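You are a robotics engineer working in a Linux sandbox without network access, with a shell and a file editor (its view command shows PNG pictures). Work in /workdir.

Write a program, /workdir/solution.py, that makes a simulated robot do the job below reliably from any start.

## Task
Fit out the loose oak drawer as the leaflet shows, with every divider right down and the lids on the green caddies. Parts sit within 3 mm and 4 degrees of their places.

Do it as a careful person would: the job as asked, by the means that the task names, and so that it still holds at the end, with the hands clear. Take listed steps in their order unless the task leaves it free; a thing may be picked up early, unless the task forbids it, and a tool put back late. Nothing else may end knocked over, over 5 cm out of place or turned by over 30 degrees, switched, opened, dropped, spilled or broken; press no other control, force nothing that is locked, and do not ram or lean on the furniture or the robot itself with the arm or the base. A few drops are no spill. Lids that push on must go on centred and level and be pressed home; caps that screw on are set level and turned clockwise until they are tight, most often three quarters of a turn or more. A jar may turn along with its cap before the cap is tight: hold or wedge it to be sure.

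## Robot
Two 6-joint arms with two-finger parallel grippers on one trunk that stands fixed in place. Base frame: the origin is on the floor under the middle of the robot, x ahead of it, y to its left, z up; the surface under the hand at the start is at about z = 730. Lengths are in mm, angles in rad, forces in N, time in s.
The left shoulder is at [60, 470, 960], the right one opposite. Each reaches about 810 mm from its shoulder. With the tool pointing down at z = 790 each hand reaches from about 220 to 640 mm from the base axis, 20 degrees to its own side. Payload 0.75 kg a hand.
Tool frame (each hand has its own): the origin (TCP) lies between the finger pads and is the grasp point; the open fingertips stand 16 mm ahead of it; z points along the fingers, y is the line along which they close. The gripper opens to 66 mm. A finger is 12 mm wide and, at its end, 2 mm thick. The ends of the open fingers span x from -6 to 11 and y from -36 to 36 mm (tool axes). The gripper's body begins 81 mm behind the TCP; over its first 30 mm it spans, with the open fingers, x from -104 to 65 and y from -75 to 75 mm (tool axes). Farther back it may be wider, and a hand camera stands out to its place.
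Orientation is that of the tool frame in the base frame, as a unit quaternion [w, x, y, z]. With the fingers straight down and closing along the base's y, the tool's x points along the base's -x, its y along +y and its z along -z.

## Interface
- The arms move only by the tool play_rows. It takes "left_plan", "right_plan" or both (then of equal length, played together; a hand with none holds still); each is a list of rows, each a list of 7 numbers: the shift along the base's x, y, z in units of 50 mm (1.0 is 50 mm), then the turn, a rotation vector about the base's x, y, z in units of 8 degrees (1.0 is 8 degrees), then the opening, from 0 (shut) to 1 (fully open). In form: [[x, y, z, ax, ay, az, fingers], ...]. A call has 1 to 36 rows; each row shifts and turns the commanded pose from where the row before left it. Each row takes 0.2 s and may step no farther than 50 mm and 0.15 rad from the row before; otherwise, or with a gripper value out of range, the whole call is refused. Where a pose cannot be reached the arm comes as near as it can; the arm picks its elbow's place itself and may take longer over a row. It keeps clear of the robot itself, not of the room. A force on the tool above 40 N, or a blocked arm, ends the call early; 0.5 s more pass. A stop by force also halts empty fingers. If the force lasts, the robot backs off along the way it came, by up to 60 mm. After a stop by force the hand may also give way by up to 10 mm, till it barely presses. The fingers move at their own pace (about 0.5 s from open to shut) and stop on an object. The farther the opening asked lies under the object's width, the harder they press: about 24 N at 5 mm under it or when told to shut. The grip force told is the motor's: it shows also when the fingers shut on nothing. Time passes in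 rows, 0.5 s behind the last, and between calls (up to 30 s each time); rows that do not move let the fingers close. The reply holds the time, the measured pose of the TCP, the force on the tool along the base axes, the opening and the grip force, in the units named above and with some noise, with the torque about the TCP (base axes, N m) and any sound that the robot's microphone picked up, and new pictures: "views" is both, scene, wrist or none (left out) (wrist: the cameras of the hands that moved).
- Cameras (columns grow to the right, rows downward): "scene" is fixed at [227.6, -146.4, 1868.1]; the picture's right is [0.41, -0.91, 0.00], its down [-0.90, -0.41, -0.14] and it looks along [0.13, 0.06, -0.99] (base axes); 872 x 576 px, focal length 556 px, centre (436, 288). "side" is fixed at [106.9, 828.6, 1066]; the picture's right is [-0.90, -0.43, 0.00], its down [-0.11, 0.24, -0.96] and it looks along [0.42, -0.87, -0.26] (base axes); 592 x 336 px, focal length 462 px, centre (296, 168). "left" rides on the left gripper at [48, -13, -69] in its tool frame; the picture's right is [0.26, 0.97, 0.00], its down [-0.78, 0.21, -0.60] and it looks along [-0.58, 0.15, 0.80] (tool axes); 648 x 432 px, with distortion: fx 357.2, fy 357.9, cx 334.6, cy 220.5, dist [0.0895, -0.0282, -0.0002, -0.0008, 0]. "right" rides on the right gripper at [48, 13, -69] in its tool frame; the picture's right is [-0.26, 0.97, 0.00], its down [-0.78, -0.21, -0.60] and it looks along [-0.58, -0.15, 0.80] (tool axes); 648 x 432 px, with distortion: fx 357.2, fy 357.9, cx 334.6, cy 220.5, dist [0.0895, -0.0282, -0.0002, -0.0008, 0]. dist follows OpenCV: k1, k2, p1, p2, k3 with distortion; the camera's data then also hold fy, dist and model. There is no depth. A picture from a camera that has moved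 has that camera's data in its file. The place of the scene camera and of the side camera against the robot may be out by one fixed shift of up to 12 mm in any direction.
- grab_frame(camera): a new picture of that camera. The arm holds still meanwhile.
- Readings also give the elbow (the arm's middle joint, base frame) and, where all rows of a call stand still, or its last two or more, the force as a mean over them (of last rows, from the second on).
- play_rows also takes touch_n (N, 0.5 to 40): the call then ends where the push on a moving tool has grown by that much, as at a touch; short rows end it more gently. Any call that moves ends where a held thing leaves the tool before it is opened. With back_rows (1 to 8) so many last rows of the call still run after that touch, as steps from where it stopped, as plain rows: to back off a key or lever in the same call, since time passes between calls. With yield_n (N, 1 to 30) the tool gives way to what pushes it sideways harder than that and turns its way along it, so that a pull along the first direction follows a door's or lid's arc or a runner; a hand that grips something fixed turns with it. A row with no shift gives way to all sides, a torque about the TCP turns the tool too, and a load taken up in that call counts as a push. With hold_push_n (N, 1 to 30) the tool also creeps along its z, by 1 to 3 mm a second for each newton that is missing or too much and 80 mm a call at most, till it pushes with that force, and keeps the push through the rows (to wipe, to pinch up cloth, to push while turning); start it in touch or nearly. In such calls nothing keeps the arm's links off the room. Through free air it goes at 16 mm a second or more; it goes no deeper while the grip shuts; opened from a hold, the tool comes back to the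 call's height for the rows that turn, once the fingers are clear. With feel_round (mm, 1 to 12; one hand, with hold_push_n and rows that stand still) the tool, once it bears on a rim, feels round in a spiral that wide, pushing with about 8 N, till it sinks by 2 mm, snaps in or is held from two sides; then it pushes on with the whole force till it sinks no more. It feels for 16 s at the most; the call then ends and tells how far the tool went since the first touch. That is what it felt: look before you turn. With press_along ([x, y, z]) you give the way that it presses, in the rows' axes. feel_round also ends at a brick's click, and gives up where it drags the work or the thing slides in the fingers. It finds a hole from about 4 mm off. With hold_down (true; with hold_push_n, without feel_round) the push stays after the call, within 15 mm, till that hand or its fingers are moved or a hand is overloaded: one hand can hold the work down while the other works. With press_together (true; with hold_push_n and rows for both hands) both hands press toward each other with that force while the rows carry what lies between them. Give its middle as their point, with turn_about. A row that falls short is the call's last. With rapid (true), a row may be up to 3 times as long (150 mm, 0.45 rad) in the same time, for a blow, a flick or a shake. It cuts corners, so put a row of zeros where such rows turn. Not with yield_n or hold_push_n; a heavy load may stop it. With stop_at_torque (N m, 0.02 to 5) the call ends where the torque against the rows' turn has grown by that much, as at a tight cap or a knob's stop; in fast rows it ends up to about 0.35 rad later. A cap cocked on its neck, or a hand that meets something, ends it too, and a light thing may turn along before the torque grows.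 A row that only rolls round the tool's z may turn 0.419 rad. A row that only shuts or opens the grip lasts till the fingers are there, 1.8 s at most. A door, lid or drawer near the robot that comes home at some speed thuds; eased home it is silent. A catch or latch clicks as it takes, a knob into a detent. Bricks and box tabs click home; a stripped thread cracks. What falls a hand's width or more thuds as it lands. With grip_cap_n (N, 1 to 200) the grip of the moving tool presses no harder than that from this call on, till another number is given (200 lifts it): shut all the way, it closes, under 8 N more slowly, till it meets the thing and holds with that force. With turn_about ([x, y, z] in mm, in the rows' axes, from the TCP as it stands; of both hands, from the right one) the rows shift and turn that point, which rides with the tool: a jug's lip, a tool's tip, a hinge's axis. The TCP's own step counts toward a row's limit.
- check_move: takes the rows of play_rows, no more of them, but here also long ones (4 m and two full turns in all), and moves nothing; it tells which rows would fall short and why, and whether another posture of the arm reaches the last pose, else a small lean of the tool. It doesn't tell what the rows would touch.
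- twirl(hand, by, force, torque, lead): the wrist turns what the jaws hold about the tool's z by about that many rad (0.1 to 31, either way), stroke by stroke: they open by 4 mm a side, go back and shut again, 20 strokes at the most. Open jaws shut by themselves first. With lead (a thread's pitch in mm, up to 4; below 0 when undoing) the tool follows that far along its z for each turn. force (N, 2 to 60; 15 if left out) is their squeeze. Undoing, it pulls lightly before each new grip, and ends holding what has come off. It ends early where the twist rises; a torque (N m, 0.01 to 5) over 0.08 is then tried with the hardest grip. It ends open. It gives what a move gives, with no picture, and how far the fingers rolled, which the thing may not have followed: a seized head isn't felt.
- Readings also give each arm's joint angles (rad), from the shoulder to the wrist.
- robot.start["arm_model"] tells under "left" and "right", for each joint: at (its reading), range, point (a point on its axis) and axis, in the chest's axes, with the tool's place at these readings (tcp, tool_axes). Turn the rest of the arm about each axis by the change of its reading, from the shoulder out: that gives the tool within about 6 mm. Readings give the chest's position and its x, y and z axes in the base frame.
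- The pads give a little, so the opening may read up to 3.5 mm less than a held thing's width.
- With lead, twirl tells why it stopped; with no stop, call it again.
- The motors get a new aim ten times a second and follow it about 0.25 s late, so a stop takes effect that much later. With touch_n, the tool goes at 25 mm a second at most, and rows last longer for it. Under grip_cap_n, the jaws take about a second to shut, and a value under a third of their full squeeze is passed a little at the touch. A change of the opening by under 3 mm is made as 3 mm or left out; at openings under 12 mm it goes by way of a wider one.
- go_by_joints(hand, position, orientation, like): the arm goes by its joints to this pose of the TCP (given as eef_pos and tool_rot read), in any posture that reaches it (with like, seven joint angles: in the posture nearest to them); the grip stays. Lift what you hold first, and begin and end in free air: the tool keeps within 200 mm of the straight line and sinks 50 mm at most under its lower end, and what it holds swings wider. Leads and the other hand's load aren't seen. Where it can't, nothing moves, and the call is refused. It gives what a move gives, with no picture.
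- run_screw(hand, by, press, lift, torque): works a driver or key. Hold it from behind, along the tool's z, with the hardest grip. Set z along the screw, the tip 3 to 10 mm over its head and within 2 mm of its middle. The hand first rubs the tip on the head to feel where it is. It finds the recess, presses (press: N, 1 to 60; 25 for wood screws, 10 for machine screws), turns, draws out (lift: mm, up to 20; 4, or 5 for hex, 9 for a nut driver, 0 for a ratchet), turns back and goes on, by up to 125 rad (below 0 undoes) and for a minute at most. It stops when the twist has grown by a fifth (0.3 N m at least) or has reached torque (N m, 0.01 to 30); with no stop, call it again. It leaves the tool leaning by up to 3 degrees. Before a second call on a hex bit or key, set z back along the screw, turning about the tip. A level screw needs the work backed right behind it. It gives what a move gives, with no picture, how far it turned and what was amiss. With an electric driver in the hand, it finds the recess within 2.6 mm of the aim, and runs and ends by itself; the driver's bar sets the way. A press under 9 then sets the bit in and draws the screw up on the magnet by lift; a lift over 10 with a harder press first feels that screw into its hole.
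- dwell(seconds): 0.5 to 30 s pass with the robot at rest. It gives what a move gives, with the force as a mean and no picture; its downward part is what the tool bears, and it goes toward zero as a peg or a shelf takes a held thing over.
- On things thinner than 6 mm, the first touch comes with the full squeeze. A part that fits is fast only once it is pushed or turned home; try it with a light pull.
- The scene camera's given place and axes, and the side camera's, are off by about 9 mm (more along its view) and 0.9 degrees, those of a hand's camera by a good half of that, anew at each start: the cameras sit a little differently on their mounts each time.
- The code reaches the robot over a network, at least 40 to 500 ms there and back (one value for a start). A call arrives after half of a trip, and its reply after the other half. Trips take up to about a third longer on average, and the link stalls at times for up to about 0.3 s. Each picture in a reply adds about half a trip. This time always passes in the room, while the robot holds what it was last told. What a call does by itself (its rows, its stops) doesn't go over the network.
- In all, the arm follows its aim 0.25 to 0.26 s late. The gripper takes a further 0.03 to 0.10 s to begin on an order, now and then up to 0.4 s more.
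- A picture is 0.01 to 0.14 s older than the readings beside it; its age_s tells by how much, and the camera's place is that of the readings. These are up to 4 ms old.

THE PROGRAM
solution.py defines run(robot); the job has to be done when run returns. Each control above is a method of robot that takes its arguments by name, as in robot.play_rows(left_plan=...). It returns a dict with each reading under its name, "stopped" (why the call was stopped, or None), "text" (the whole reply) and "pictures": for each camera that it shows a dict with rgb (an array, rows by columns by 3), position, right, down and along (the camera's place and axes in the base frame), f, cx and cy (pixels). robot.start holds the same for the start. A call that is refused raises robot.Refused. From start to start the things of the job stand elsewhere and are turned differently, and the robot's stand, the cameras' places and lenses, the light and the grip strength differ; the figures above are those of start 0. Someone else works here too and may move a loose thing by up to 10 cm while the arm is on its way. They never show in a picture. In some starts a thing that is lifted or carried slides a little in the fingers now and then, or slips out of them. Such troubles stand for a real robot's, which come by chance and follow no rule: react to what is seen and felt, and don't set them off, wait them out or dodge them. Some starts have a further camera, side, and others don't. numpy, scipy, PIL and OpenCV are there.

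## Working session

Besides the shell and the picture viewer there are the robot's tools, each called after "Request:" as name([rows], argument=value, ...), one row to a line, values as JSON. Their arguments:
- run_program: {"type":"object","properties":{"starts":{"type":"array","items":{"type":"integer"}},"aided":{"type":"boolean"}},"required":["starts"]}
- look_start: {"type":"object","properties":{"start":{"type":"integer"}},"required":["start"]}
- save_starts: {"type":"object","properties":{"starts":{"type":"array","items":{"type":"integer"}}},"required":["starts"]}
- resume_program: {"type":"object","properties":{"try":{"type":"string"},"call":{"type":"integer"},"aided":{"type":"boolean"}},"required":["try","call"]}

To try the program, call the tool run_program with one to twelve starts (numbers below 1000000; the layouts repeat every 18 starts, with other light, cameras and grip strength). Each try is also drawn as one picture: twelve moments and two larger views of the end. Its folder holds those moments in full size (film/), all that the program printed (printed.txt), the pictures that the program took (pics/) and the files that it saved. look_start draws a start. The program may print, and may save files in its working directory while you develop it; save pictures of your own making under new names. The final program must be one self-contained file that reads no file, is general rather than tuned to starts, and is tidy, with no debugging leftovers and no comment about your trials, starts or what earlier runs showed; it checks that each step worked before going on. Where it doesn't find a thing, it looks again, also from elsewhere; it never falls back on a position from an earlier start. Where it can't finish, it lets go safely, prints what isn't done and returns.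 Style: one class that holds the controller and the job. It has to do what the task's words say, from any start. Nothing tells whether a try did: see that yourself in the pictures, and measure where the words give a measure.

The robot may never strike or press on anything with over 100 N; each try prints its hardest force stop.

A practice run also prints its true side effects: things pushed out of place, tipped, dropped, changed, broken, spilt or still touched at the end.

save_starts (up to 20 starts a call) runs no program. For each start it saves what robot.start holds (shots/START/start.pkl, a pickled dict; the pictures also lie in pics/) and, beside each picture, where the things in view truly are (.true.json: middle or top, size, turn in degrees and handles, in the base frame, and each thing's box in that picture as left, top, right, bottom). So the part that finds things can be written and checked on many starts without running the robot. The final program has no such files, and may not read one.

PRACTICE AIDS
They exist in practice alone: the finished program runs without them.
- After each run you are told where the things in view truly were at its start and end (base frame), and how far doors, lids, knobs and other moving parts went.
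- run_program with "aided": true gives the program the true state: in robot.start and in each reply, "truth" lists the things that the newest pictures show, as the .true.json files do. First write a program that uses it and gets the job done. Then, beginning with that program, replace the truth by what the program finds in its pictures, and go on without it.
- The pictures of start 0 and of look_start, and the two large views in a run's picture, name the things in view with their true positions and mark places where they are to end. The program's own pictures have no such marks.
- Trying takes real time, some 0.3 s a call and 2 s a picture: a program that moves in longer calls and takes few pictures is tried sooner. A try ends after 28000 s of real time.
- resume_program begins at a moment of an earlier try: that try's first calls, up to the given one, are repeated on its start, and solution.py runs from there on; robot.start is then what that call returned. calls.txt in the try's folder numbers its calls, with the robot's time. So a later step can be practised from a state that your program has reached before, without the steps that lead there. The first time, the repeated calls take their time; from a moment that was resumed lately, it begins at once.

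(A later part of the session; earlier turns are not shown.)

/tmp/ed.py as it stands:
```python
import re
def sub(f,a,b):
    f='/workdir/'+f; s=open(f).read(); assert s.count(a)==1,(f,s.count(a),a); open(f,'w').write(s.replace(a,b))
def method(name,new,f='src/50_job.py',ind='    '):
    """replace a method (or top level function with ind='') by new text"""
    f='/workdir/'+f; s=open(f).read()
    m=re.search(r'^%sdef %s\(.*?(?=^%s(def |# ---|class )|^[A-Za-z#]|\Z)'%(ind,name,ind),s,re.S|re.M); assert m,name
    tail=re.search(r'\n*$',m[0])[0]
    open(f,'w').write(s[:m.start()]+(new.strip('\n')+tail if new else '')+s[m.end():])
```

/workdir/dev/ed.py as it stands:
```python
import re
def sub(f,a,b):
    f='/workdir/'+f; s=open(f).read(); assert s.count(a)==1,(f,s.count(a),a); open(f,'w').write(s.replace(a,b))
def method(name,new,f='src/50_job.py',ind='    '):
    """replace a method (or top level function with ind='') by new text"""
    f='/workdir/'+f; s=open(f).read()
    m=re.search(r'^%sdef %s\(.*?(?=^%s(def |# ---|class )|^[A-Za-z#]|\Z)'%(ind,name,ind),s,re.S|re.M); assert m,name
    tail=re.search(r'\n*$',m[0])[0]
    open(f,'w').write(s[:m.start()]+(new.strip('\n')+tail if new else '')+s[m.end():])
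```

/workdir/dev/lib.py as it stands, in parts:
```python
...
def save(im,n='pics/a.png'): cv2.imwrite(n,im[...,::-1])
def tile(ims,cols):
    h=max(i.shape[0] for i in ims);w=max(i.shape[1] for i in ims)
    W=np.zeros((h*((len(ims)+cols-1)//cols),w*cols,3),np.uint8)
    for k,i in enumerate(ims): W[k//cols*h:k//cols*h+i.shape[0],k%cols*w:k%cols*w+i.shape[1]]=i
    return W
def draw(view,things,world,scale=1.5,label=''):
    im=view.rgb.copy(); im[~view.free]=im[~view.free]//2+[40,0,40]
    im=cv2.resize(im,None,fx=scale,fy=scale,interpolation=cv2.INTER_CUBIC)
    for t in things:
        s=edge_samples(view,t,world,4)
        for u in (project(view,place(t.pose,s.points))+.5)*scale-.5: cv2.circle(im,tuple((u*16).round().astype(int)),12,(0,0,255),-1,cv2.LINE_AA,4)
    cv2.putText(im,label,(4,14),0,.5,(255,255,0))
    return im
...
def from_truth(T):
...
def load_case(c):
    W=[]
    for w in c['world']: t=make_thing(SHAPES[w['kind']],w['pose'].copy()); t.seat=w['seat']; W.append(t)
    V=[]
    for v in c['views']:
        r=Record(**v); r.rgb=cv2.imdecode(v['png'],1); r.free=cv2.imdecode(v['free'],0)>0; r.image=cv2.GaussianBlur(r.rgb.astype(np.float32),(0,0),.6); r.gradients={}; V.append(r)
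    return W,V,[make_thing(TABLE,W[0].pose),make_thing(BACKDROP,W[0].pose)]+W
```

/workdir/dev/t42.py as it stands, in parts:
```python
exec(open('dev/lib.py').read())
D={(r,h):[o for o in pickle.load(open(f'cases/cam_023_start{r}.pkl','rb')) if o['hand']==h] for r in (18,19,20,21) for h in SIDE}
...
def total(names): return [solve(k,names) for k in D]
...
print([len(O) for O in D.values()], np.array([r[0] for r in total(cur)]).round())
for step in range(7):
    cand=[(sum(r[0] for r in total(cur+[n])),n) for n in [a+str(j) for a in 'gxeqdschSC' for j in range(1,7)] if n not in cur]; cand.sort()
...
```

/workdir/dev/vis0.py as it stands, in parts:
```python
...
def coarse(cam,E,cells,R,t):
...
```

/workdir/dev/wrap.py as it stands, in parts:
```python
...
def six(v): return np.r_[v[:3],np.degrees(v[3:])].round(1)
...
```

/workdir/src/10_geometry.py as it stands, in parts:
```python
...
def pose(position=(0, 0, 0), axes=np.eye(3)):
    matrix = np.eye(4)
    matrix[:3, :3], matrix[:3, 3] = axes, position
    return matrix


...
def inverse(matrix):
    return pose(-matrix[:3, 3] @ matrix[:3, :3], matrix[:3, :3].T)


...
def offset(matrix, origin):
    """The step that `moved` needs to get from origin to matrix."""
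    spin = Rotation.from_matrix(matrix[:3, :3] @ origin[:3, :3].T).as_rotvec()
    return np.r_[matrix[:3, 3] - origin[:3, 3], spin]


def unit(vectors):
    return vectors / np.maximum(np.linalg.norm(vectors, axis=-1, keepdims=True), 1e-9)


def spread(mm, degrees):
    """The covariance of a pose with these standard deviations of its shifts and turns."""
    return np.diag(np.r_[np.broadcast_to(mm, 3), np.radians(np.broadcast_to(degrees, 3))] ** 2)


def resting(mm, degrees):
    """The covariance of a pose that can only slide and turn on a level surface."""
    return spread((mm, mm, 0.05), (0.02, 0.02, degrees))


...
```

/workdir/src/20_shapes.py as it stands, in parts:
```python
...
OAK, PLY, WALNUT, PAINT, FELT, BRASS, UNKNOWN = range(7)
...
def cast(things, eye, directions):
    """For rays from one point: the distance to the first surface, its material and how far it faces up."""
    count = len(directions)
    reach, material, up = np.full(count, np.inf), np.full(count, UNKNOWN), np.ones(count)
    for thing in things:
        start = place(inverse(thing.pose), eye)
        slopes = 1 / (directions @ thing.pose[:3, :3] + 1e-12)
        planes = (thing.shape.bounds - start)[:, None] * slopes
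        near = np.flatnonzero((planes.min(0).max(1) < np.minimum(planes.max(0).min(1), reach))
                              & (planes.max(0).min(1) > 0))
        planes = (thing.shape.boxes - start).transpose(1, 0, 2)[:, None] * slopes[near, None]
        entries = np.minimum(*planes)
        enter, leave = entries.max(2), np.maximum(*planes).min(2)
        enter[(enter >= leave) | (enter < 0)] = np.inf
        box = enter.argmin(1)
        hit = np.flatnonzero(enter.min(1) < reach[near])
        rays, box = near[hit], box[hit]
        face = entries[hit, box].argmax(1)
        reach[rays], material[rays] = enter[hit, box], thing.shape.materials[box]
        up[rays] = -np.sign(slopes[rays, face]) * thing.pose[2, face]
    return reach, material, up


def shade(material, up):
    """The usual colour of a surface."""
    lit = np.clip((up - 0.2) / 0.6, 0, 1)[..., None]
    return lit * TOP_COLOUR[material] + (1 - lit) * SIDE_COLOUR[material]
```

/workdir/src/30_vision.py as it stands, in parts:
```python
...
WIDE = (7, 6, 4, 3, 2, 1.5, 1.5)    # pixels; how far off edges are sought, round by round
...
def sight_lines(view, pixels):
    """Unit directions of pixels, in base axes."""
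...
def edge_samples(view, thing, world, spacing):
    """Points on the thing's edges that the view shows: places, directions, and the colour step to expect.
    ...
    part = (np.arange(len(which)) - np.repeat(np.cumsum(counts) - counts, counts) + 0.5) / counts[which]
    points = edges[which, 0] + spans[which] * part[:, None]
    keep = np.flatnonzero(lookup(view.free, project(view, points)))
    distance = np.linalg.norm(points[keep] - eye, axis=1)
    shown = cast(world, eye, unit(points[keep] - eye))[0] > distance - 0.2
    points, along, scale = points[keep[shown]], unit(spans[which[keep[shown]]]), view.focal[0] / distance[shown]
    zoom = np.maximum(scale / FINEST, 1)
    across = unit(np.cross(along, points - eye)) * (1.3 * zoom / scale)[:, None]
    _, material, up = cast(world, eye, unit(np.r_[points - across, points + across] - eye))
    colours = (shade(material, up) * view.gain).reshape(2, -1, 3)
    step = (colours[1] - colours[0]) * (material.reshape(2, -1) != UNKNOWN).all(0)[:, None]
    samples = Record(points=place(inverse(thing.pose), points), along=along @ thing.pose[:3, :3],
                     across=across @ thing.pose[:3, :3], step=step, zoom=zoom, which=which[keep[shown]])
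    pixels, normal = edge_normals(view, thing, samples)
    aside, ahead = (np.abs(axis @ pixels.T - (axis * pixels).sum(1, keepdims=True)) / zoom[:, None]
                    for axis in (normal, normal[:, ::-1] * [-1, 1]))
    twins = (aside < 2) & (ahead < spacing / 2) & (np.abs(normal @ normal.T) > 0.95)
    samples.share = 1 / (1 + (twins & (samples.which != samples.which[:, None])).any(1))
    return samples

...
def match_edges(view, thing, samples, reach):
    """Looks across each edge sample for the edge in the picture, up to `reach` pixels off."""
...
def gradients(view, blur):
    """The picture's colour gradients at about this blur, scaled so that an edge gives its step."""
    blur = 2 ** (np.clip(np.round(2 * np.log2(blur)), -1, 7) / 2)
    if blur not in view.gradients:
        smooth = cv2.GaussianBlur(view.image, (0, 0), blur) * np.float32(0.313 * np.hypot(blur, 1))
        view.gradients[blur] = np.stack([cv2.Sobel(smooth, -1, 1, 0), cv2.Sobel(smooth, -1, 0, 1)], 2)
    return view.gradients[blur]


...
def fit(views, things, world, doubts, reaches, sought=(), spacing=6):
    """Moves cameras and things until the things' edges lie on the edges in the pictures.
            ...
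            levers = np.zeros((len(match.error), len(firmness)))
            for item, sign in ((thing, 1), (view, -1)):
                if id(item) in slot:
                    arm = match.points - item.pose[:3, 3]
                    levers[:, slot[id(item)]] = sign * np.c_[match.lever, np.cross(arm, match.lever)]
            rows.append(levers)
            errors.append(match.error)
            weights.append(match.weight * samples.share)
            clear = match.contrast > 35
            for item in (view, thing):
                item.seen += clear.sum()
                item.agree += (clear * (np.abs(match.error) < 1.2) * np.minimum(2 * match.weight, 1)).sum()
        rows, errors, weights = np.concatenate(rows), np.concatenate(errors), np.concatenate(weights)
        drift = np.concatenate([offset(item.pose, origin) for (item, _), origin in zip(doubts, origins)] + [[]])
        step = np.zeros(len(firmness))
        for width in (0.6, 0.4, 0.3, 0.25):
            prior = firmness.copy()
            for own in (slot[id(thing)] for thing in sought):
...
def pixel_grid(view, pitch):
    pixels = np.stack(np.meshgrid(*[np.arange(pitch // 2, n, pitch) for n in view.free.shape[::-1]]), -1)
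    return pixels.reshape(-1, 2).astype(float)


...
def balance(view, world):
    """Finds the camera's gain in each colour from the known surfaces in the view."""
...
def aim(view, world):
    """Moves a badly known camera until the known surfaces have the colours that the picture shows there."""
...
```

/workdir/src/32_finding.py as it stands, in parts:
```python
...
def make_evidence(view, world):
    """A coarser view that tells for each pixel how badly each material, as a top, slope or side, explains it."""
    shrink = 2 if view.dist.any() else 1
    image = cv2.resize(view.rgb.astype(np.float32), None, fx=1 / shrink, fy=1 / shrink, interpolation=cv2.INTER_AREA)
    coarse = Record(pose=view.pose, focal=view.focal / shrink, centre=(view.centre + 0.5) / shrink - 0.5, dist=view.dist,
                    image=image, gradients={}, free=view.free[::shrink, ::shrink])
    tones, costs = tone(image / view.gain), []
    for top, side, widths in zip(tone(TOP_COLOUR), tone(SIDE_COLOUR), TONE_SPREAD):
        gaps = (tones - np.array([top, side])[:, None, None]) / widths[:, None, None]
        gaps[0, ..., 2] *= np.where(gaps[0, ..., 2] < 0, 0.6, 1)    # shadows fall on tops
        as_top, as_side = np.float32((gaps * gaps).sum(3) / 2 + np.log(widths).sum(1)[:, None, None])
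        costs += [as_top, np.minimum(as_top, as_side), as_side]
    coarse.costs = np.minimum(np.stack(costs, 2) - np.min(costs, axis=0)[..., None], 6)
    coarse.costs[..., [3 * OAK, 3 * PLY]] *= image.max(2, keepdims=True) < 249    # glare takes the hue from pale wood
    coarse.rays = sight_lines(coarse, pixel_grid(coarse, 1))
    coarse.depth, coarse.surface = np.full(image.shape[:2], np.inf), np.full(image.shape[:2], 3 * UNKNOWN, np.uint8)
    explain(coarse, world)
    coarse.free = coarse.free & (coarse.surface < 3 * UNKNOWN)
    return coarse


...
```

```bash
cd /workdir; sed -i 's/^for step in range(7)/for step in range(0)/' dev/t42.py; cat >> dev/t42.py <<'E'
for k,r in zip(D,total([])):
    for o,c in zip(D[k],r[2]):
        if c>18: print(k,o['call'],round(c),'q',o['q'].round(1),'res',o['res'],'sd',six(np.sqrt(np.diag(o['cov']))*10)/10,'lookz %.2f'%o['pose'][2,2],o['held'])
E
timeout 500 python3 dev/t42.py | cut -c1-200 | tail -22
```

```text
(18, 'left') 91 32 q [1.  0.4 1.4 0.1 1.1 2.5] res [ 1.2 -4.4 -1.4  1.5  0.   0. ] sd [1.31 0.8  0.92 0.2  0.31 0.1 ] lookz -0.92 True
(18, 'right') 30 73 q [-0.5  0.1  1.6  0.2  1.4 -1.9] res [-1.7 -4.9  3.2 -0.3  0.  -0.1] sd [1.29 0.32 1.08 0.09 0.12 0.07] lookz -0.69 False
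(19, 'left') 99 146 q [ 1.3  0.3  1.5 -0.3  1.1  1.1] res [-0.9  2.7  0.1  0.  -0.2 -1. ] sd [0.22 0.68 0.32 0.1  0.05 0.06] lookz -0.58 False
(19, 'left') 392 72 q [ 1.4  0.6  0.9 -0.4  1.6  1.4] res [-0.8  1.5 -0.1  0.1 -0.1 -0.8] sd [0.25 0.76 0.41 0.09 0.06 0.07] lookz -0.58 False
(19, 'right') 28 18 q [-0.   0.1  1.6  0.2  1.4 -1.2] res [-0.1  0.5  0.1 -0.4  0.  -0. ] sd [1.78 1.15 1.11 0.14 0.22 0.11] lookz -0.68 False
(19, 'right') 44 22 q [ 1.1  0.4  1.8 -1.1  0.6  1.6] res [ 1.6  1.3  2.1  0.5  0.1 -0.1] sd [0.52 0.86 0.66 0.09 0.13 0.12] lookz -0.09 False
(19, 'right') 145 48 q [ 1.6  0.3  2.  -1.1  0.9  1.8] res [ 1.3 -0.2  1.6  0.2  0.2  0.1] sd [0.52 0.84 0.47 0.08 0.07 0.13] lookz -0.08 False
(19, 'right') 178 20 q [ 0.5  0.6  1.4  0.6  1.3 -1.9] res [-0.4 -0.9 -4.1  0.1  0.4  0.4] sd [0.46 0.18 0.25 0.06 0.08 0.07] lookz -0.35 False
(19, 'right') 293 22 q [ 1.3  0.2  1.6 -0.5  1.1  1.1] res [-0.6 -1.4 -0.6 -0.3  0.  -0.2] sd [0.85 0.82 0.59 0.08 0.1  0.11] lookz -0.34 False
(19, 'right') 329 28 q [ 0.1  0.5  1.9  0.9  0.5 -1.6] res [-3.2 -0.4 -3.7 -0.1  0.2  0.4] sd [1.6  1.19 1.44 0.2  0.23 0.38] lookz -0.35 False
(19, 'right') 342 54 q [ 0.9  0.4  1.6  0.5  0.8 -1. ] res [ 2.1 -0.4  1.2  0.   0.2 -0.3] sd [1.05 1.16 0.62 0.2  0.11 0.17] lookz -0.35 True
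(19, 'right') 394 25 q [0.3 0.9 1.2 0.5 0.5 0.7] res [ 0.7  1.4 -0.5 -0.4  0.5  0.1] sd [0.75 0.88 0.6  0.34 0.32 0.17] lookz -0.73 False
(19, 'right') 406 44 q [ 1.1  1.   0.7 -0.   1.5 -2.2] res [ 2.1  1.2  3.6  0.4 -0.1  0.2] sd [0.74 1.68 0.28 0.37 0.22 0.18] lookz -0.81 True
(19, 'right') 408 38 q [ 1.1  0.9  0.8 -0.   1.4 -2.2] res [ 1.5  1.6  3.6  0.3 -0.1  0.1] sd [0.76 1.71 0.29 0.38 0.25 0.2 ] lookz -0.81 True
(19, 'right') 416 35 q [ 1.1  0.9  0.8 -0.   1.4 -2.2] res [ 1.5  1.3  3.3  0.3 -0.1  0.2] sd [0.77 1.72 0.28 0.39 0.25 0.2 ] lookz -0.81 True
(19, 'right') 636 41 q [ 0.9  0.5  1.6 -0.   1.1 -0.7] res [-0.  -2.7 -1.5  0.9 -0.3  0. ] sd [0.69 0.24 0.53 0.1  0.22 0.06] lookz -0.79 False
(19, 'right') 657 23 q [ 1.1  0.5  1.2 -0.2  1.2  0.7] res [-0.1  0.1  1.2  0.3  0.1 -0.1] sd [0.2  0.5  0.33 0.07 0.06 0.05] lookz -0.60 False
(20, 'right') 32 24 q [-0.2 -0.3  2.1  0.3  1.3 -1.7] res [ 1.5  1.7  0.5 -0.1 -0.3  0. ] sd [1.09 0.31 1.   0.08 0.11 0.07] lookz -0.67 False
(21, 'right') 226 595 q [ 1.2  0.2  1.7 -0.2  1.   0.9] res [ 0.3 -2.7 -1.2 -0.1 -0.1  2.2] sd [0.2  0.69 0.32 0.1  0.05 0.06] lookz -0.57 False
(21, 'right') 267 20 q [ 0.8  1.1  0.7 -0.3  1.1 -2.2] res [-0.7  0.6  0.2 -0.6  0.  -0.3] sd [0.34 0.48 0.85 0.27 0.15 0.06] lookz -0.96 True
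(21, 'right') 482 20 q [ 1.   0.5  1.5  0.1  1.1 -0.6] res [-1.5 -0.8  1.2 -0.4 -0.2 -0.1] sd [0.39 0.64 0.9  0.24 0.14 0.06] lookz -0.79 False
(21, 'right') 496 292 q [1.  0.5 1.  0.  1.7 0.6] res [-1.2  2.1 -0.5  0.2  0.  -1.3] sd [0.49 1.02 0.47 0.14 0.09 0.06] lookz -0.78 False
```

```bash
cd /workdir; cat > dev/t43.py <<'E'
exec(open('dev/lib.py').read())
for run,call in (('18',159),('19',275),('19',166)):
    C={c['call']:c for c in pickle.load(open(f'cases/023_start{run}.pkl','rb'))}; c=C[call]
    W,V,world=load_case(c); v=V[0]; dr=W[1]; i,d=c['doubts'][0]; p=W[i]; balance(v,world); o=p.pose
    fit(V,[W[0],dr,p],world,[(dr,resting(1.2,.35)),(p,d),(v,v.doubt)],WIDE[1:],[dr,p]); print(call,p.agree,p.seen,six(offset(p.pose,o)),v.gain)
    s=edge_samples(v,p,world,6); m=match_edges(v,p,s,1.5); m2=match_edges(v,p,s,4)
    for e in np.unique(s.which):
        k=s.which==e
        if k.sum()>4: print(p.shape.edges[e].mean(0),k.sum(),'step',np.median(s.step[k],0).round(),'err',np.percentile(m2.error[k],[25,50,75]).round(1),'w',np.median(m2.weight[k]).round(2),'zoom %.1f'%s.zoom[k].mean())
E
timeout 300 python3 dev/t43.py
```

```text
159 0.36013601402312373 74.0 [-0.1  0.2 -0.   0.1 -0.   0.3] [0.77 0.75 0.76]
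[ 0. -4. 16.] 34 step [28. -2. -4.] err [0.3 0.5 0.6] w 0.89 zoom 1.1
[-99.8   4.  -16. ] 20 step [31. 52. 52.] err [2.  2.8 5.1] w 0.24 zoom 1.0
[-32.5   4.  -16. ] 15 step [31. 52. 52.] err [1.3 1.8 3.7] w 0.26 zoom 1.0
[ 0.  4. 16.] 33 step [-60. -50. -48.] err [-1.1 -0.6 -0.4] w 1.0 zoom 1.1
275 0.4886470807512784 108.0 [-0.2  0.1  0.  -0.1 -0.  -0.1] [0.9  0.86 0.84]
[ 0. -4. 16.] 45 step [33. -3. -4.] err [-0.3 -0.1  0.2] w 1.0 zoom 1.1
[-32.5   4.  -16. ] 9 step [37. 60. 57.] err [0.1 3.1 9. ] w 0.21 zoom 1.0
[ 32.5   4.  -16. ] 13 step [37. 60. 57.] err [3.4 9.  9. ] w 0.0 zoom 1.0
[ 99.8   4.  -16. ] 18 step [37. 60. 57.] err [2.4 9.  9. ] w 0.0 zoom 1.0
[ 0.  4. 16.] 44 step [-70. -58. -53.] err [-0.3  0.2  0.5] w 1.0 zoom 1.1
[-130.    4.    0.] 6 step [ -2. -31. -31.] err [0.2 2.2 3.9] w 1.0 zoom 1.0
166 0.5937276292569423 121.0 [ 0.1 -0.5 -0.  -0.2  0.  -0.2] [0.74 0.7  0.68]
[-99.8  -4.  -16. ] 9 step [-30. -49. -46.] err [-1.1 -0.8 -0.3] w 0.48 zoom 1.0
[-32.5  -4.  -16. ] 13 step [-30. -49. -46.] err [-0.8 -0.5 -0.1] w 0.36 zoom 1.0
[ 32.5  -4.  -16. ] 9 step [-30. -49. -46.] err [-2.2 -0.2  9. ] w 0.33 zoom 1.0
[ 0. -4. 16.] 45 step [58. 47. 43.] err [-1.5  0.3  0.8] w 0.93 zoom 1.1
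[ 0.  4. 16.] 45 step [-27.   2.   3.] err [-0.3 -0.1  0.3] w 0.97 zoom 1.1
[130.  -4.   0.] 6 step [ -1. -26. -25.] err [-0.5  0.4  0.8] w 0.88 zoom 1.0
```

```bash
cd /workdir; pkill -f /tmp/mon; wc -l /tmp/mon; awk '{print $1}' /tmp/mon | sort -n | sed -n '1p;$p'; awk 'NR%25==0{printf "%s/%s ",$1,$2}' /tmp/mon; echo; ps aux --sort=-rss | head -8 | cut -c1-150; free -m; df -h /workdir | tail -1
```

```text
40 /tmp/mon
307
3492
3003/9 
USER       PID %CPU %MEM    VSZ   RSS TTY      STAT START   TIME COMMAND
root         1  0.3  0.3  65164 13180 ?        S<Ll Dec29   1:19 /process_api --firecracker-init --addr 0.0.0.0:2024 --max-ws-buffer-size 32768 --bloc
agent     6686  0.0  0.1   7112  4180 ?        R    03:09   0:00 ps aux --sort=-rss
agent     4666  0.0  0.0   5908  3424 ?        Ss   00:31   0:00 bash /dev/fd/3
agent     6688  0.0  0.0   7696  3368 ?        S    03:09   0:00 cut -c1-150
agent     6687  0.0  0.0   7696  3200 ?        S    03:09   0:00 head -8
agent     6677  0.0  0.0   5908  3160 ?        S    03:09   0:00 bash /dev/fd/3
               total        used        free      shared  buff/cache   available
Mem:            3984         355        3136          13         727        3629
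Swap:              0           0           0
/dev/vda        252G  5.9G   76G   8% /
```

```bash
cd /workdir; cat > /tmp/e.py <<'E'
exec(open('dev/ed.py').read())
sub('src/20_shapes.py','''    count = len(directions)
''','''    count = len(directions)
    if count > 20000:
        halves = [cast(things, eye, half) for half in np.array_split(directions, 2)]
        return tuple(map(np.concatenate, zip(*halves)))
''')
sub('src/30_vision.py','''np.stack([cv2.Sobel(smooth, -1, 1, 0), cv2.Sobel(smooth, -1, 0, 1)], 2)''','''np.stack([cv2.Sobel(smooth, -1, 1, 0), cv2.Sobel(smooth, -1, 0, 1)], 2).astype(np.int16)''')
sub('src/32_finding.py','''    coarse.costs = np.minimum(np.stack(costs, 2) - np.min(costs, axis=0)[..., None], 6)
''','''    least = np.min(costs, axis=0)
    coarse.costs = np.stack([np.minimum(cost - least, 6).astype(np.float16) for cost in costs], 2)
''')
sub('src/32_finding.py','''    coarse.rays = sight_lines(coarse, pixel_grid(coarse, 1))''','''    coarse.rays = sight_lines(coarse, pixel_grid(coarse, 1)).astype(np.float32)''')
sub('src/30_vision.py','''    _, material, up = cast(world, eye, unit(np.r_[points - across, points + across] - eye))
    colours = (shade(material, up) * view.gain).reshape(2, -1, 3)
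    step = (colours[1] - colours[0]) * (material.reshape(2, -1) != UNKNOWN).all(0)[:, None]
''','''    depth, material, up = (values.reshape(2, -1) for values in
                           cast(world, eye, unit(np.r_[points - across, points + across] - eye)))
    in_shadow = (up > 0.7) & (up[::-1] < 0.3) & (material != material[::-1]) & (depth < distance[shown] + 6).all(0)
    colours = shade(material, up) * view.gain * np.where(in_shadow, 0.55, 1)[..., None]
    step = (colours[1] - colours[0]) * (material != UNKNOWN).all(0)[:, None]
''')
sub('src/30_vision.py','''            clear = match.contrast > 35
''','''            clear = match.contrast > 30 * view.gain.mean()
''')
E
python3 /tmp/e.py; timeout 400 python3 /tmp/m.py | tail -8; timeout 300 python3 dev/t43.py | grep -v zoom
```

```text
MEM make_evidence (406, 312) (439, 439)
MEM support_for (456, 456) (599, 451)
MEM hunt (451, 441) (599, 516)
MEM support_for (599, 558) (677, 510)
MEM hunt (599, 517) (677, 515)
MEM support_for (693, 523) (710, 506)
MEM hunt (693, 523) (710, 509)
(710, 516)
159 0.5607016103783807 113.0 [-0.   0.2 -0.   0.1 -0.   0.4] [0.77 0.75 0.76]
275 0.667179101928315 164.0 [-0.2  0.1  0.  -0.1 -0.  -0.1] [0.9  0.86 0.84]
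166 0.678297550282921 159.0 [ 0.1 -0.5 -0.  -0.2  0.  -0.2] [0.74 0.7  0.68]
```

```bash
cd /workdir; cat > /tmp/e.py <<'E'
exec(open('dev/ed.py').read())
sub('src/30_vision.py','''    step = (colours[1] - colours[0]) * (material != UNKNOWN).all(0)[:, None]
''','''    step = (colours[1] - colours[0]) * ((material != UNKNOWN).all(0) * (1 - 0.3 * in_shadow.any(0)))[:, None]
''')
open('src/30_vision.py','a').write('''

def register(views, landmarks, doubts, world):
    """Fits hand cameras and the things in doubt to the pictures. Where that leaves a picture badly explained,
    its camera may be farther off than its doubt allows; a second try first places it by the landmarks alone."""
    unsure = max(np.degrees(np.sqrt(view.doubt[3:, 3:].trace())) for view in views)
    for view in views:
        if unsure > 1.5:
            aim(view, world)
        balance(view, world)
    things = [thing for thing, _ in doubts]
    items, tries = views + things, []
    origins = [item.pose for item in items]
    while True:
        fit(views, landmarks[:1] + things, world, [*doubts, *((view, view.doubt) for view in views)],
            (16, 12, 9, 7) * bool(unsure > 0.6) + WIDE[1:], things if unsure < 0.6 else ())
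        tries.append((sum(view.agree * view.seen for view in views) / (1 + sum(view.seen for view in views))
                      - 0.03 * len(tries), [dict(vars(item)) for item in items]))
        lost = [view for view in views if view.agree < 0.7 and view.seen > 80]
        if not lost or len(tries) == 2 or unsure > 0.6:
            break
        for item, origin in zip(items, origins):
            item.pose = origin
        for view in lost:
            fit([view], landmarks, world, [(view, view.doubt + spread(3, 0.7))], (14, 11, 9) + WIDE)
    for item, state in zip(items, max(tries, key=lambda result: result[0])[1]):
        vars(item).update(state)
    return unsure < 0.6
''')
E
python3 /tmp/e.py; cat > dev/t44.py <<'E'
# regression of register() on recorded looks: t44.py run,run [calls to show]
exec(open('dev/lib.py').read())
import time,collections
if os.environ.get('SET'): exec(os.environ['SET'])
runs=sys.argv[1].split(','); show=[int(a) for a in sys.argv[2:]]; ims=[]; E=collections.defaultdict(list); A=collections.defaultdict(list); t0=time.time()
for run in runs:
 for c in pickle.load(open('cases/%s.pkl'%run,'rb')):
    if not c['doubts'] or (show and c['call'] not in show) or len(c['doubts'])>1: continue
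    i,d=c['doubts'][0]; H=[T for T,j in c['held'].values() if j==i]
    W,V,world=load_case(c); p=W[i]; dr=W[1]; old=p.pose
    if p is dr: continue
    register(V,W[:2],[(dr,resting(1.2,.35)),(p,d)],world)
    A[p.kind[-7:],bool(H)].append(p.agree if p.seen>15 else np.nan)
    T=from_truth(c['truth']); td=[t for t in T if t.kind=='drawer']; tp=[t for t in T if t.kind==p.kind]
    if show: ims+=[draw(v,[dr,p],world,1.2,str(c['call'])) for v in V if v.seen]
    if not td or not tp: continue
    tp=min(tp,key=lambda t:np.linalg.norm(t.pose[:3,3]-p.pose[:3,3]))
    e=(inverse(dr.pose)@p.pose)[:3,3]-(inverse(td[0].pose)@tp.pose)[:3,3]; tl=np.degrees(np.arccos(abs(p.pose[2,2])))
    if np.linalg.norm(p.pose[:2,3]-dr.pose[:2,3])>200: continue
    bad=np.abs(e).max()>2.5 or abs(tl-tp.tilt)>2.5; E[p.kind].append(np.r_[abs(e),abs(tl-tp.tilt),p.agree,bad])
    if show: print('%d %s %.2f/%d'%(c['call'],p.kind[:4],p.agree,p.seen),['%.2f'%v.agree for v in V],e.round(1),'%.1f/%d'%(tl,tp.tilt),'BAD' if bad else '')
    elif bad: print(run[-3:],c['call'],p.kind[:5],'%.2f'%p.agree,e.round(),end=', ')
print('\n%.0f s'%(time.time()-t0))
for k,e in E.items(): print(k,len(e),np.median(e,0)[:5],np.mean(e,0))
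print({k:np.nanpercentile(a,[0,10,50]).round(2).tolist() for k,a in A.items()})
if show: save(tile(ims,2))
E
timeout 550 python3 dev/t44.py 023_start19,023_start20 > /tmp/a.txt & timeout 550 python3 dev/t44.py 023_start18,023_start21; wait; cat /tmp/a.txt
```

```text
t18 45 one-s 0.88 [ 3. -0. -2.], t18 349 green 0.67 [ 2. -0.  0.], t21 380 walnu 0.67 [ 3. -0.  0.], t21 382 walnu 0.82 [ 3.  0. -0.], t21 406 walnu 0.72 [ 3.  1. -0.], t21 413 walnu 0.73 [3. 0. 1.], 
117 s
one-slot divider 15 [0.64 0.61 0.24 0.37 0.93] [0.8  0.6  0.37 0.39 0.93 0.07]
lane divider 30 [0.34 0.3  0.34 0.27 0.9 ] [0.51 0.36 0.38 0.33 0.9  0.  ]
long divider 24 [0.44 0.4  0.19 0.28 0.78] [0.46 0.4  0.28 0.3  0.77 0.  ]
short divider 32 [0.51 0.45 0.39 0.43 0.83] [0.47 0.54 0.52 0.54 0.81 0.  ]
green caddy 28 [0.82 0.46 0.19 0.44 0.8 ] [0.91 0.56 0.25 0.68 0.77 0.04]
walnut caddy 28 [0.84 0.39 0.3  0.57 0.78] [1.21 0.53 0.32 0.8  0.77 0.14]
lid 16 [0.48 0.7  0.22 0.24 0.85] [0.75 0.79 0.33 0.28 0.83 0.  ]
{('divider', False): [0.5, 0.57, 0.92], ('divider', True): [0.56, 0.77, 0.84], ('n caddy', False): [0.79, 0.85, 0.94], ('n caddy', True): [0.55, 0.6, 0.78], ('t caddy', False): [0.72, 0.72, 0.87], ('t caddy', True): [0.61, 0.65, 0.74], ('lid', False): [0.66, 0.67, 0.85], ('lid', True): [0.68, 0.74, 0.89]}
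t19 178 long  0.54 [ 1. -4.  4.], t19 181 long  0.32 [ 2. -4.  6.], t19 186 long  0.39 [ 3. -7.  8.], t19 189 long  0.48 [ 2. -8.  7.], t19 194 long  0.43 [ 3. -8.  8.], t19 197 long  0.77 [ 1. -3.  2.], t19 202 long  0.40 [ 3. -8.  8.], t19 204 long  0.45 [ 2. -8.  8.], t19 208 long  0.44 [ 3. -8.  8.], t19 211 long  0.45 [ 2. -8.  7.], t19 216 long  0.44 [ 3. -8.  8.], t19 218 long  0.48 [ 3. -8.  7.], t19 221 long  0.47 [  3. -10.   9.], t19 223 long  0.50 [ 3. -8.  8.], t19 228 long  0.49 [  4. -10.   9.], t19 230 long  0.52 [ 3. -9.  7.], t19 235 long  0.45 [  3. -10.   9.], t19 237 long  0.49 [ 3. -8.  8.], t19 241 long  0.45 [ 3. -9.  9.], t19 243 long  0.45 [ 3. -8.  7.], t19 248 long  0.45 [ 2. -9.  8.], t19 250 long  0.47 [ 2. -9.  8.], t19 253 long  0.42 [ 3. -8.  8.], t19 255 long  0.53 [ 4. -9.  8.], t19 260 long  0.48 [  3. -10.   9.], t19 445 green 0.73 [-0. -4.  2.], t19 448 green 0.69 [-1. -4.  2.], t19 500 green 0.47 [-3. -1.  1.], t19 541 walnu 0.71 [-0.  2. -1.], t19 543 walnu 0.71 [-0.  2. -1.], t19 545 walnu 0.72 [-1.  2. -1.], t19 631 lid 0.65 [ 0. -3. -0.], t20 371 walnu 0.61 [ 3.  0. -4.], t20 381 walnu 0.87 [ 3.  0. -0.], t20 383 walnu 0.84 [ 4.  1. -0.], t20 385 walnu 0.88 [ 3.  1. -0.], t20 390 walnu 0.80 [ 3. -0.  0.], 
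162 s
one-slot divider 20 [1.11 0.54 0.36 0.46 0.88] [1.06 0.54 0.37 0.4  0.9  0.  ]
lane divider 28 [0.55 0.56 0.17 0.25 0.91] [0.54 0.56 0.23 0.29 0.9  0.  ]
long divider 42 [2.2  7.11 6.76 1.42 0.51] [1.81 5.02 4.7  1.19 0.62 0.6 ]
short divider 32 [0.25 0.71 0.49 0.31 0.72] [0.36 0.81 0.64 0.37 0.73 0.  ]
green caddy 28 [0.91 0.41 0.4  0.59 0.77] [1.   0.9  0.52 0.9  0.74 0.11]
walnut caddy 30 [1.09 0.41 0.42 0.78 0.72] [1.35 0.66 0.74 1.04 0.73 0.27]
lid 16 [0.73 0.71 0.2  0.24 0.87] [0.78 0.9  0.25 0.34 0.84 0.06]
{('divider', False): [0.68, 0.71, 0.89], ('divider', True): [0.32, 0.45, 0.83], ('n caddy', False): [0.69, 0.73, 0.9], ('n caddy', True): [0.44, 0.51, 0.75], ('t caddy', False): [0.71, 0.72, 0.81], ('t caddy', True): [0.56, 0.63, 0.71], ('lid', False): [0.68, 0.78, 0.91], ('lid', True): [0.65, 0.77, 0.87]}
```

```bash
cd /workdir; timeout 550 python3 dev/t44.py 023_start19 178 197 | head -2
```

```text
178 long 0.54/160 ['0.72', '0.67'] [ 1.4 -4.4  3.5] 2.0/2 BAD
197 long 0.77/219 ['0.50', '0.69'] [ 1.4 -2.6  2.3] 6.3/4 BAD
```

View /workdir/pics/a.png

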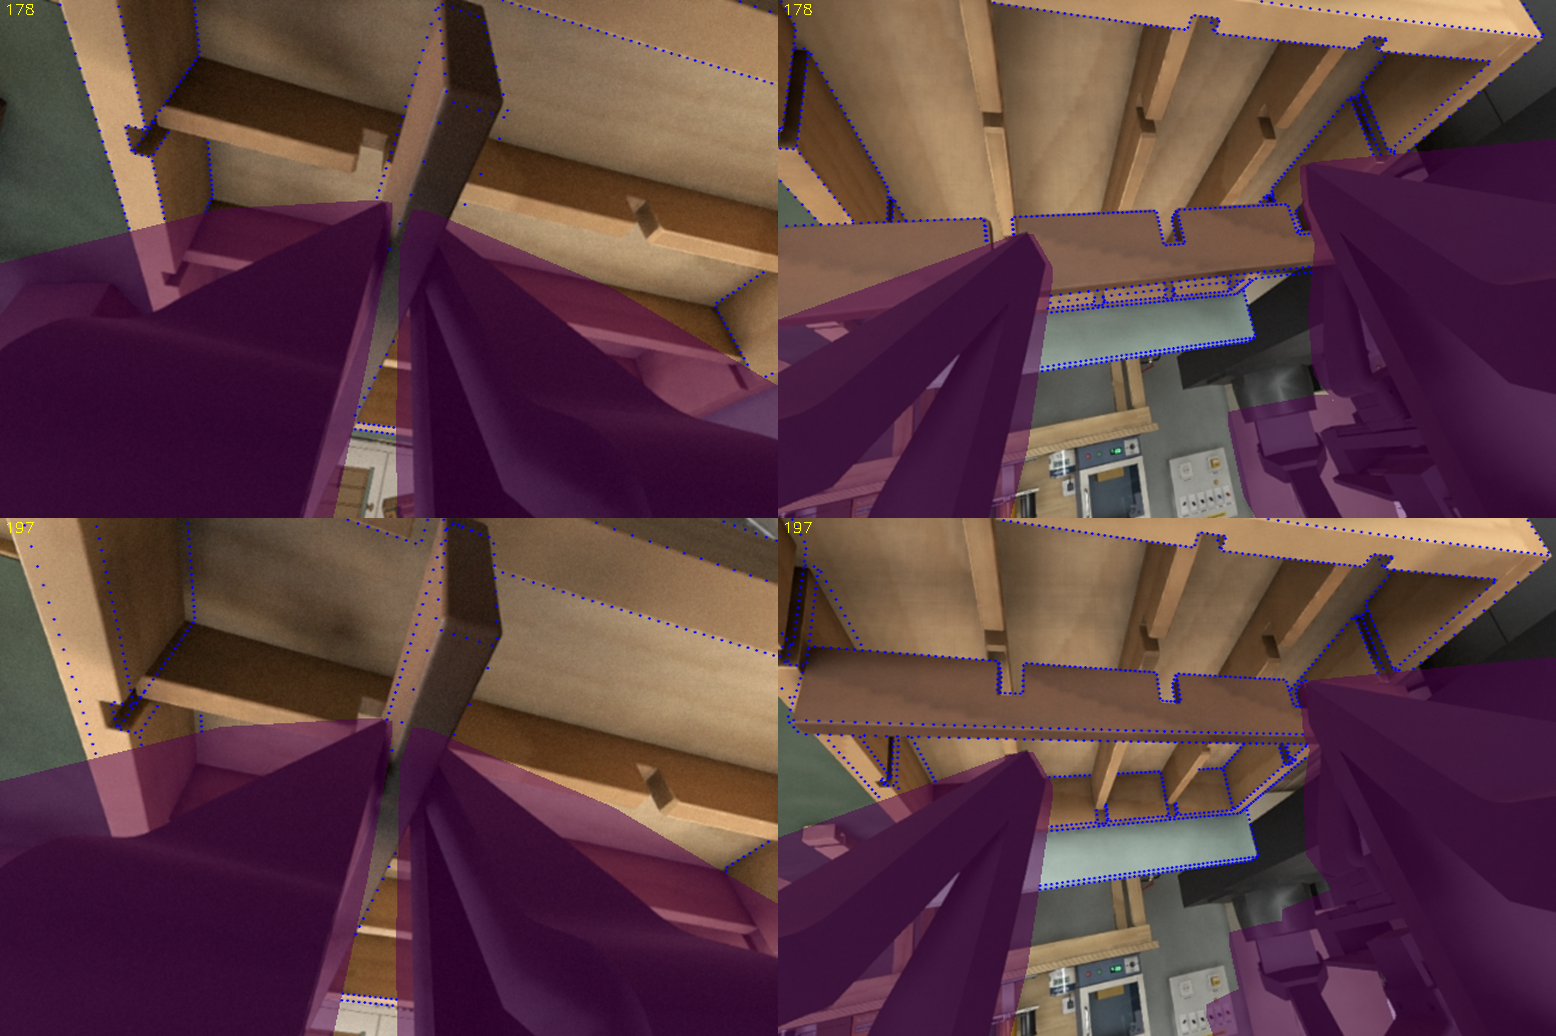

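```bash
cd /workdir; cat > dev/t40.py <<'E'
exec(open('dev/lib.py').read())
C={c['call']:c for c in pickle.load(open('cases/023_start19.pkl','rb'))}
ims=[]
for call in (178,):
    c=C[call]; W,V,world=load_case(c); dr=W[1]; i,d=c['doubts'][0]; p=W[i]; E=[v.pose for v in V]; o=p.pose; d0=dr.pose
    for v in V: balance(v,world)
    ims+=[draw(v,[dr,p],world,1.2) for v in V]
    fit(V,[W[0],dr,p],world,[(V[0],V[0].doubt),(V[1],spread(5,1.5)),(dr,resting(1,.3))],(16,14,12,9,7)+WIDE)
    print([(round(v.agree,2),six(offset(v.pose,e))) for v,e in zip(V,E)],p.agree,six(offset(dr.pose,d0)))
    fit(V,[W[0],dr,p],world,[(V[0],V[0].doubt),(V[1],spread(5,1.5)),(dr,resting(1,.3)),(p,d)],WIDE)
    print([(round(v.agree,2),six(offset(v.pose,e))) for v,e in zip(V,E)],p.agree,six(offset(dr.pose,d0)),six(offset(p.pose,o)))
    ims+=[draw(v,[dr,p],world,1.2) for v in V]
save(tile(ims,2))
E
timeout 300 python3 dev/t40.py
```

```text
[(np.float64(0.73), array([ 0.2, -0.3,  0.3, -0.1,  0. , -0.1])), (np.float64(0.61), array([ 0.6, -2. , -4.3,  0.1,  0.4,  0.4]))] 0.44945105832537036 [ 1.  -1.1 -0.   0.   0.  -0. ]
[(np.float64(0.81), array([ 0. ,  0.1,  0.2, -0.1, -0. , -0.1])), (np.float64(0.64), array([ 0.4, -1.7, -4.2,  0.1,  0.4,  0.4]))] 0.5053017821428455 [ 0.9 -0.7 -0.   0.   0.  -0.1] [ 0.1 -0.1  0.6  0.1  0.2  0.1]
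```

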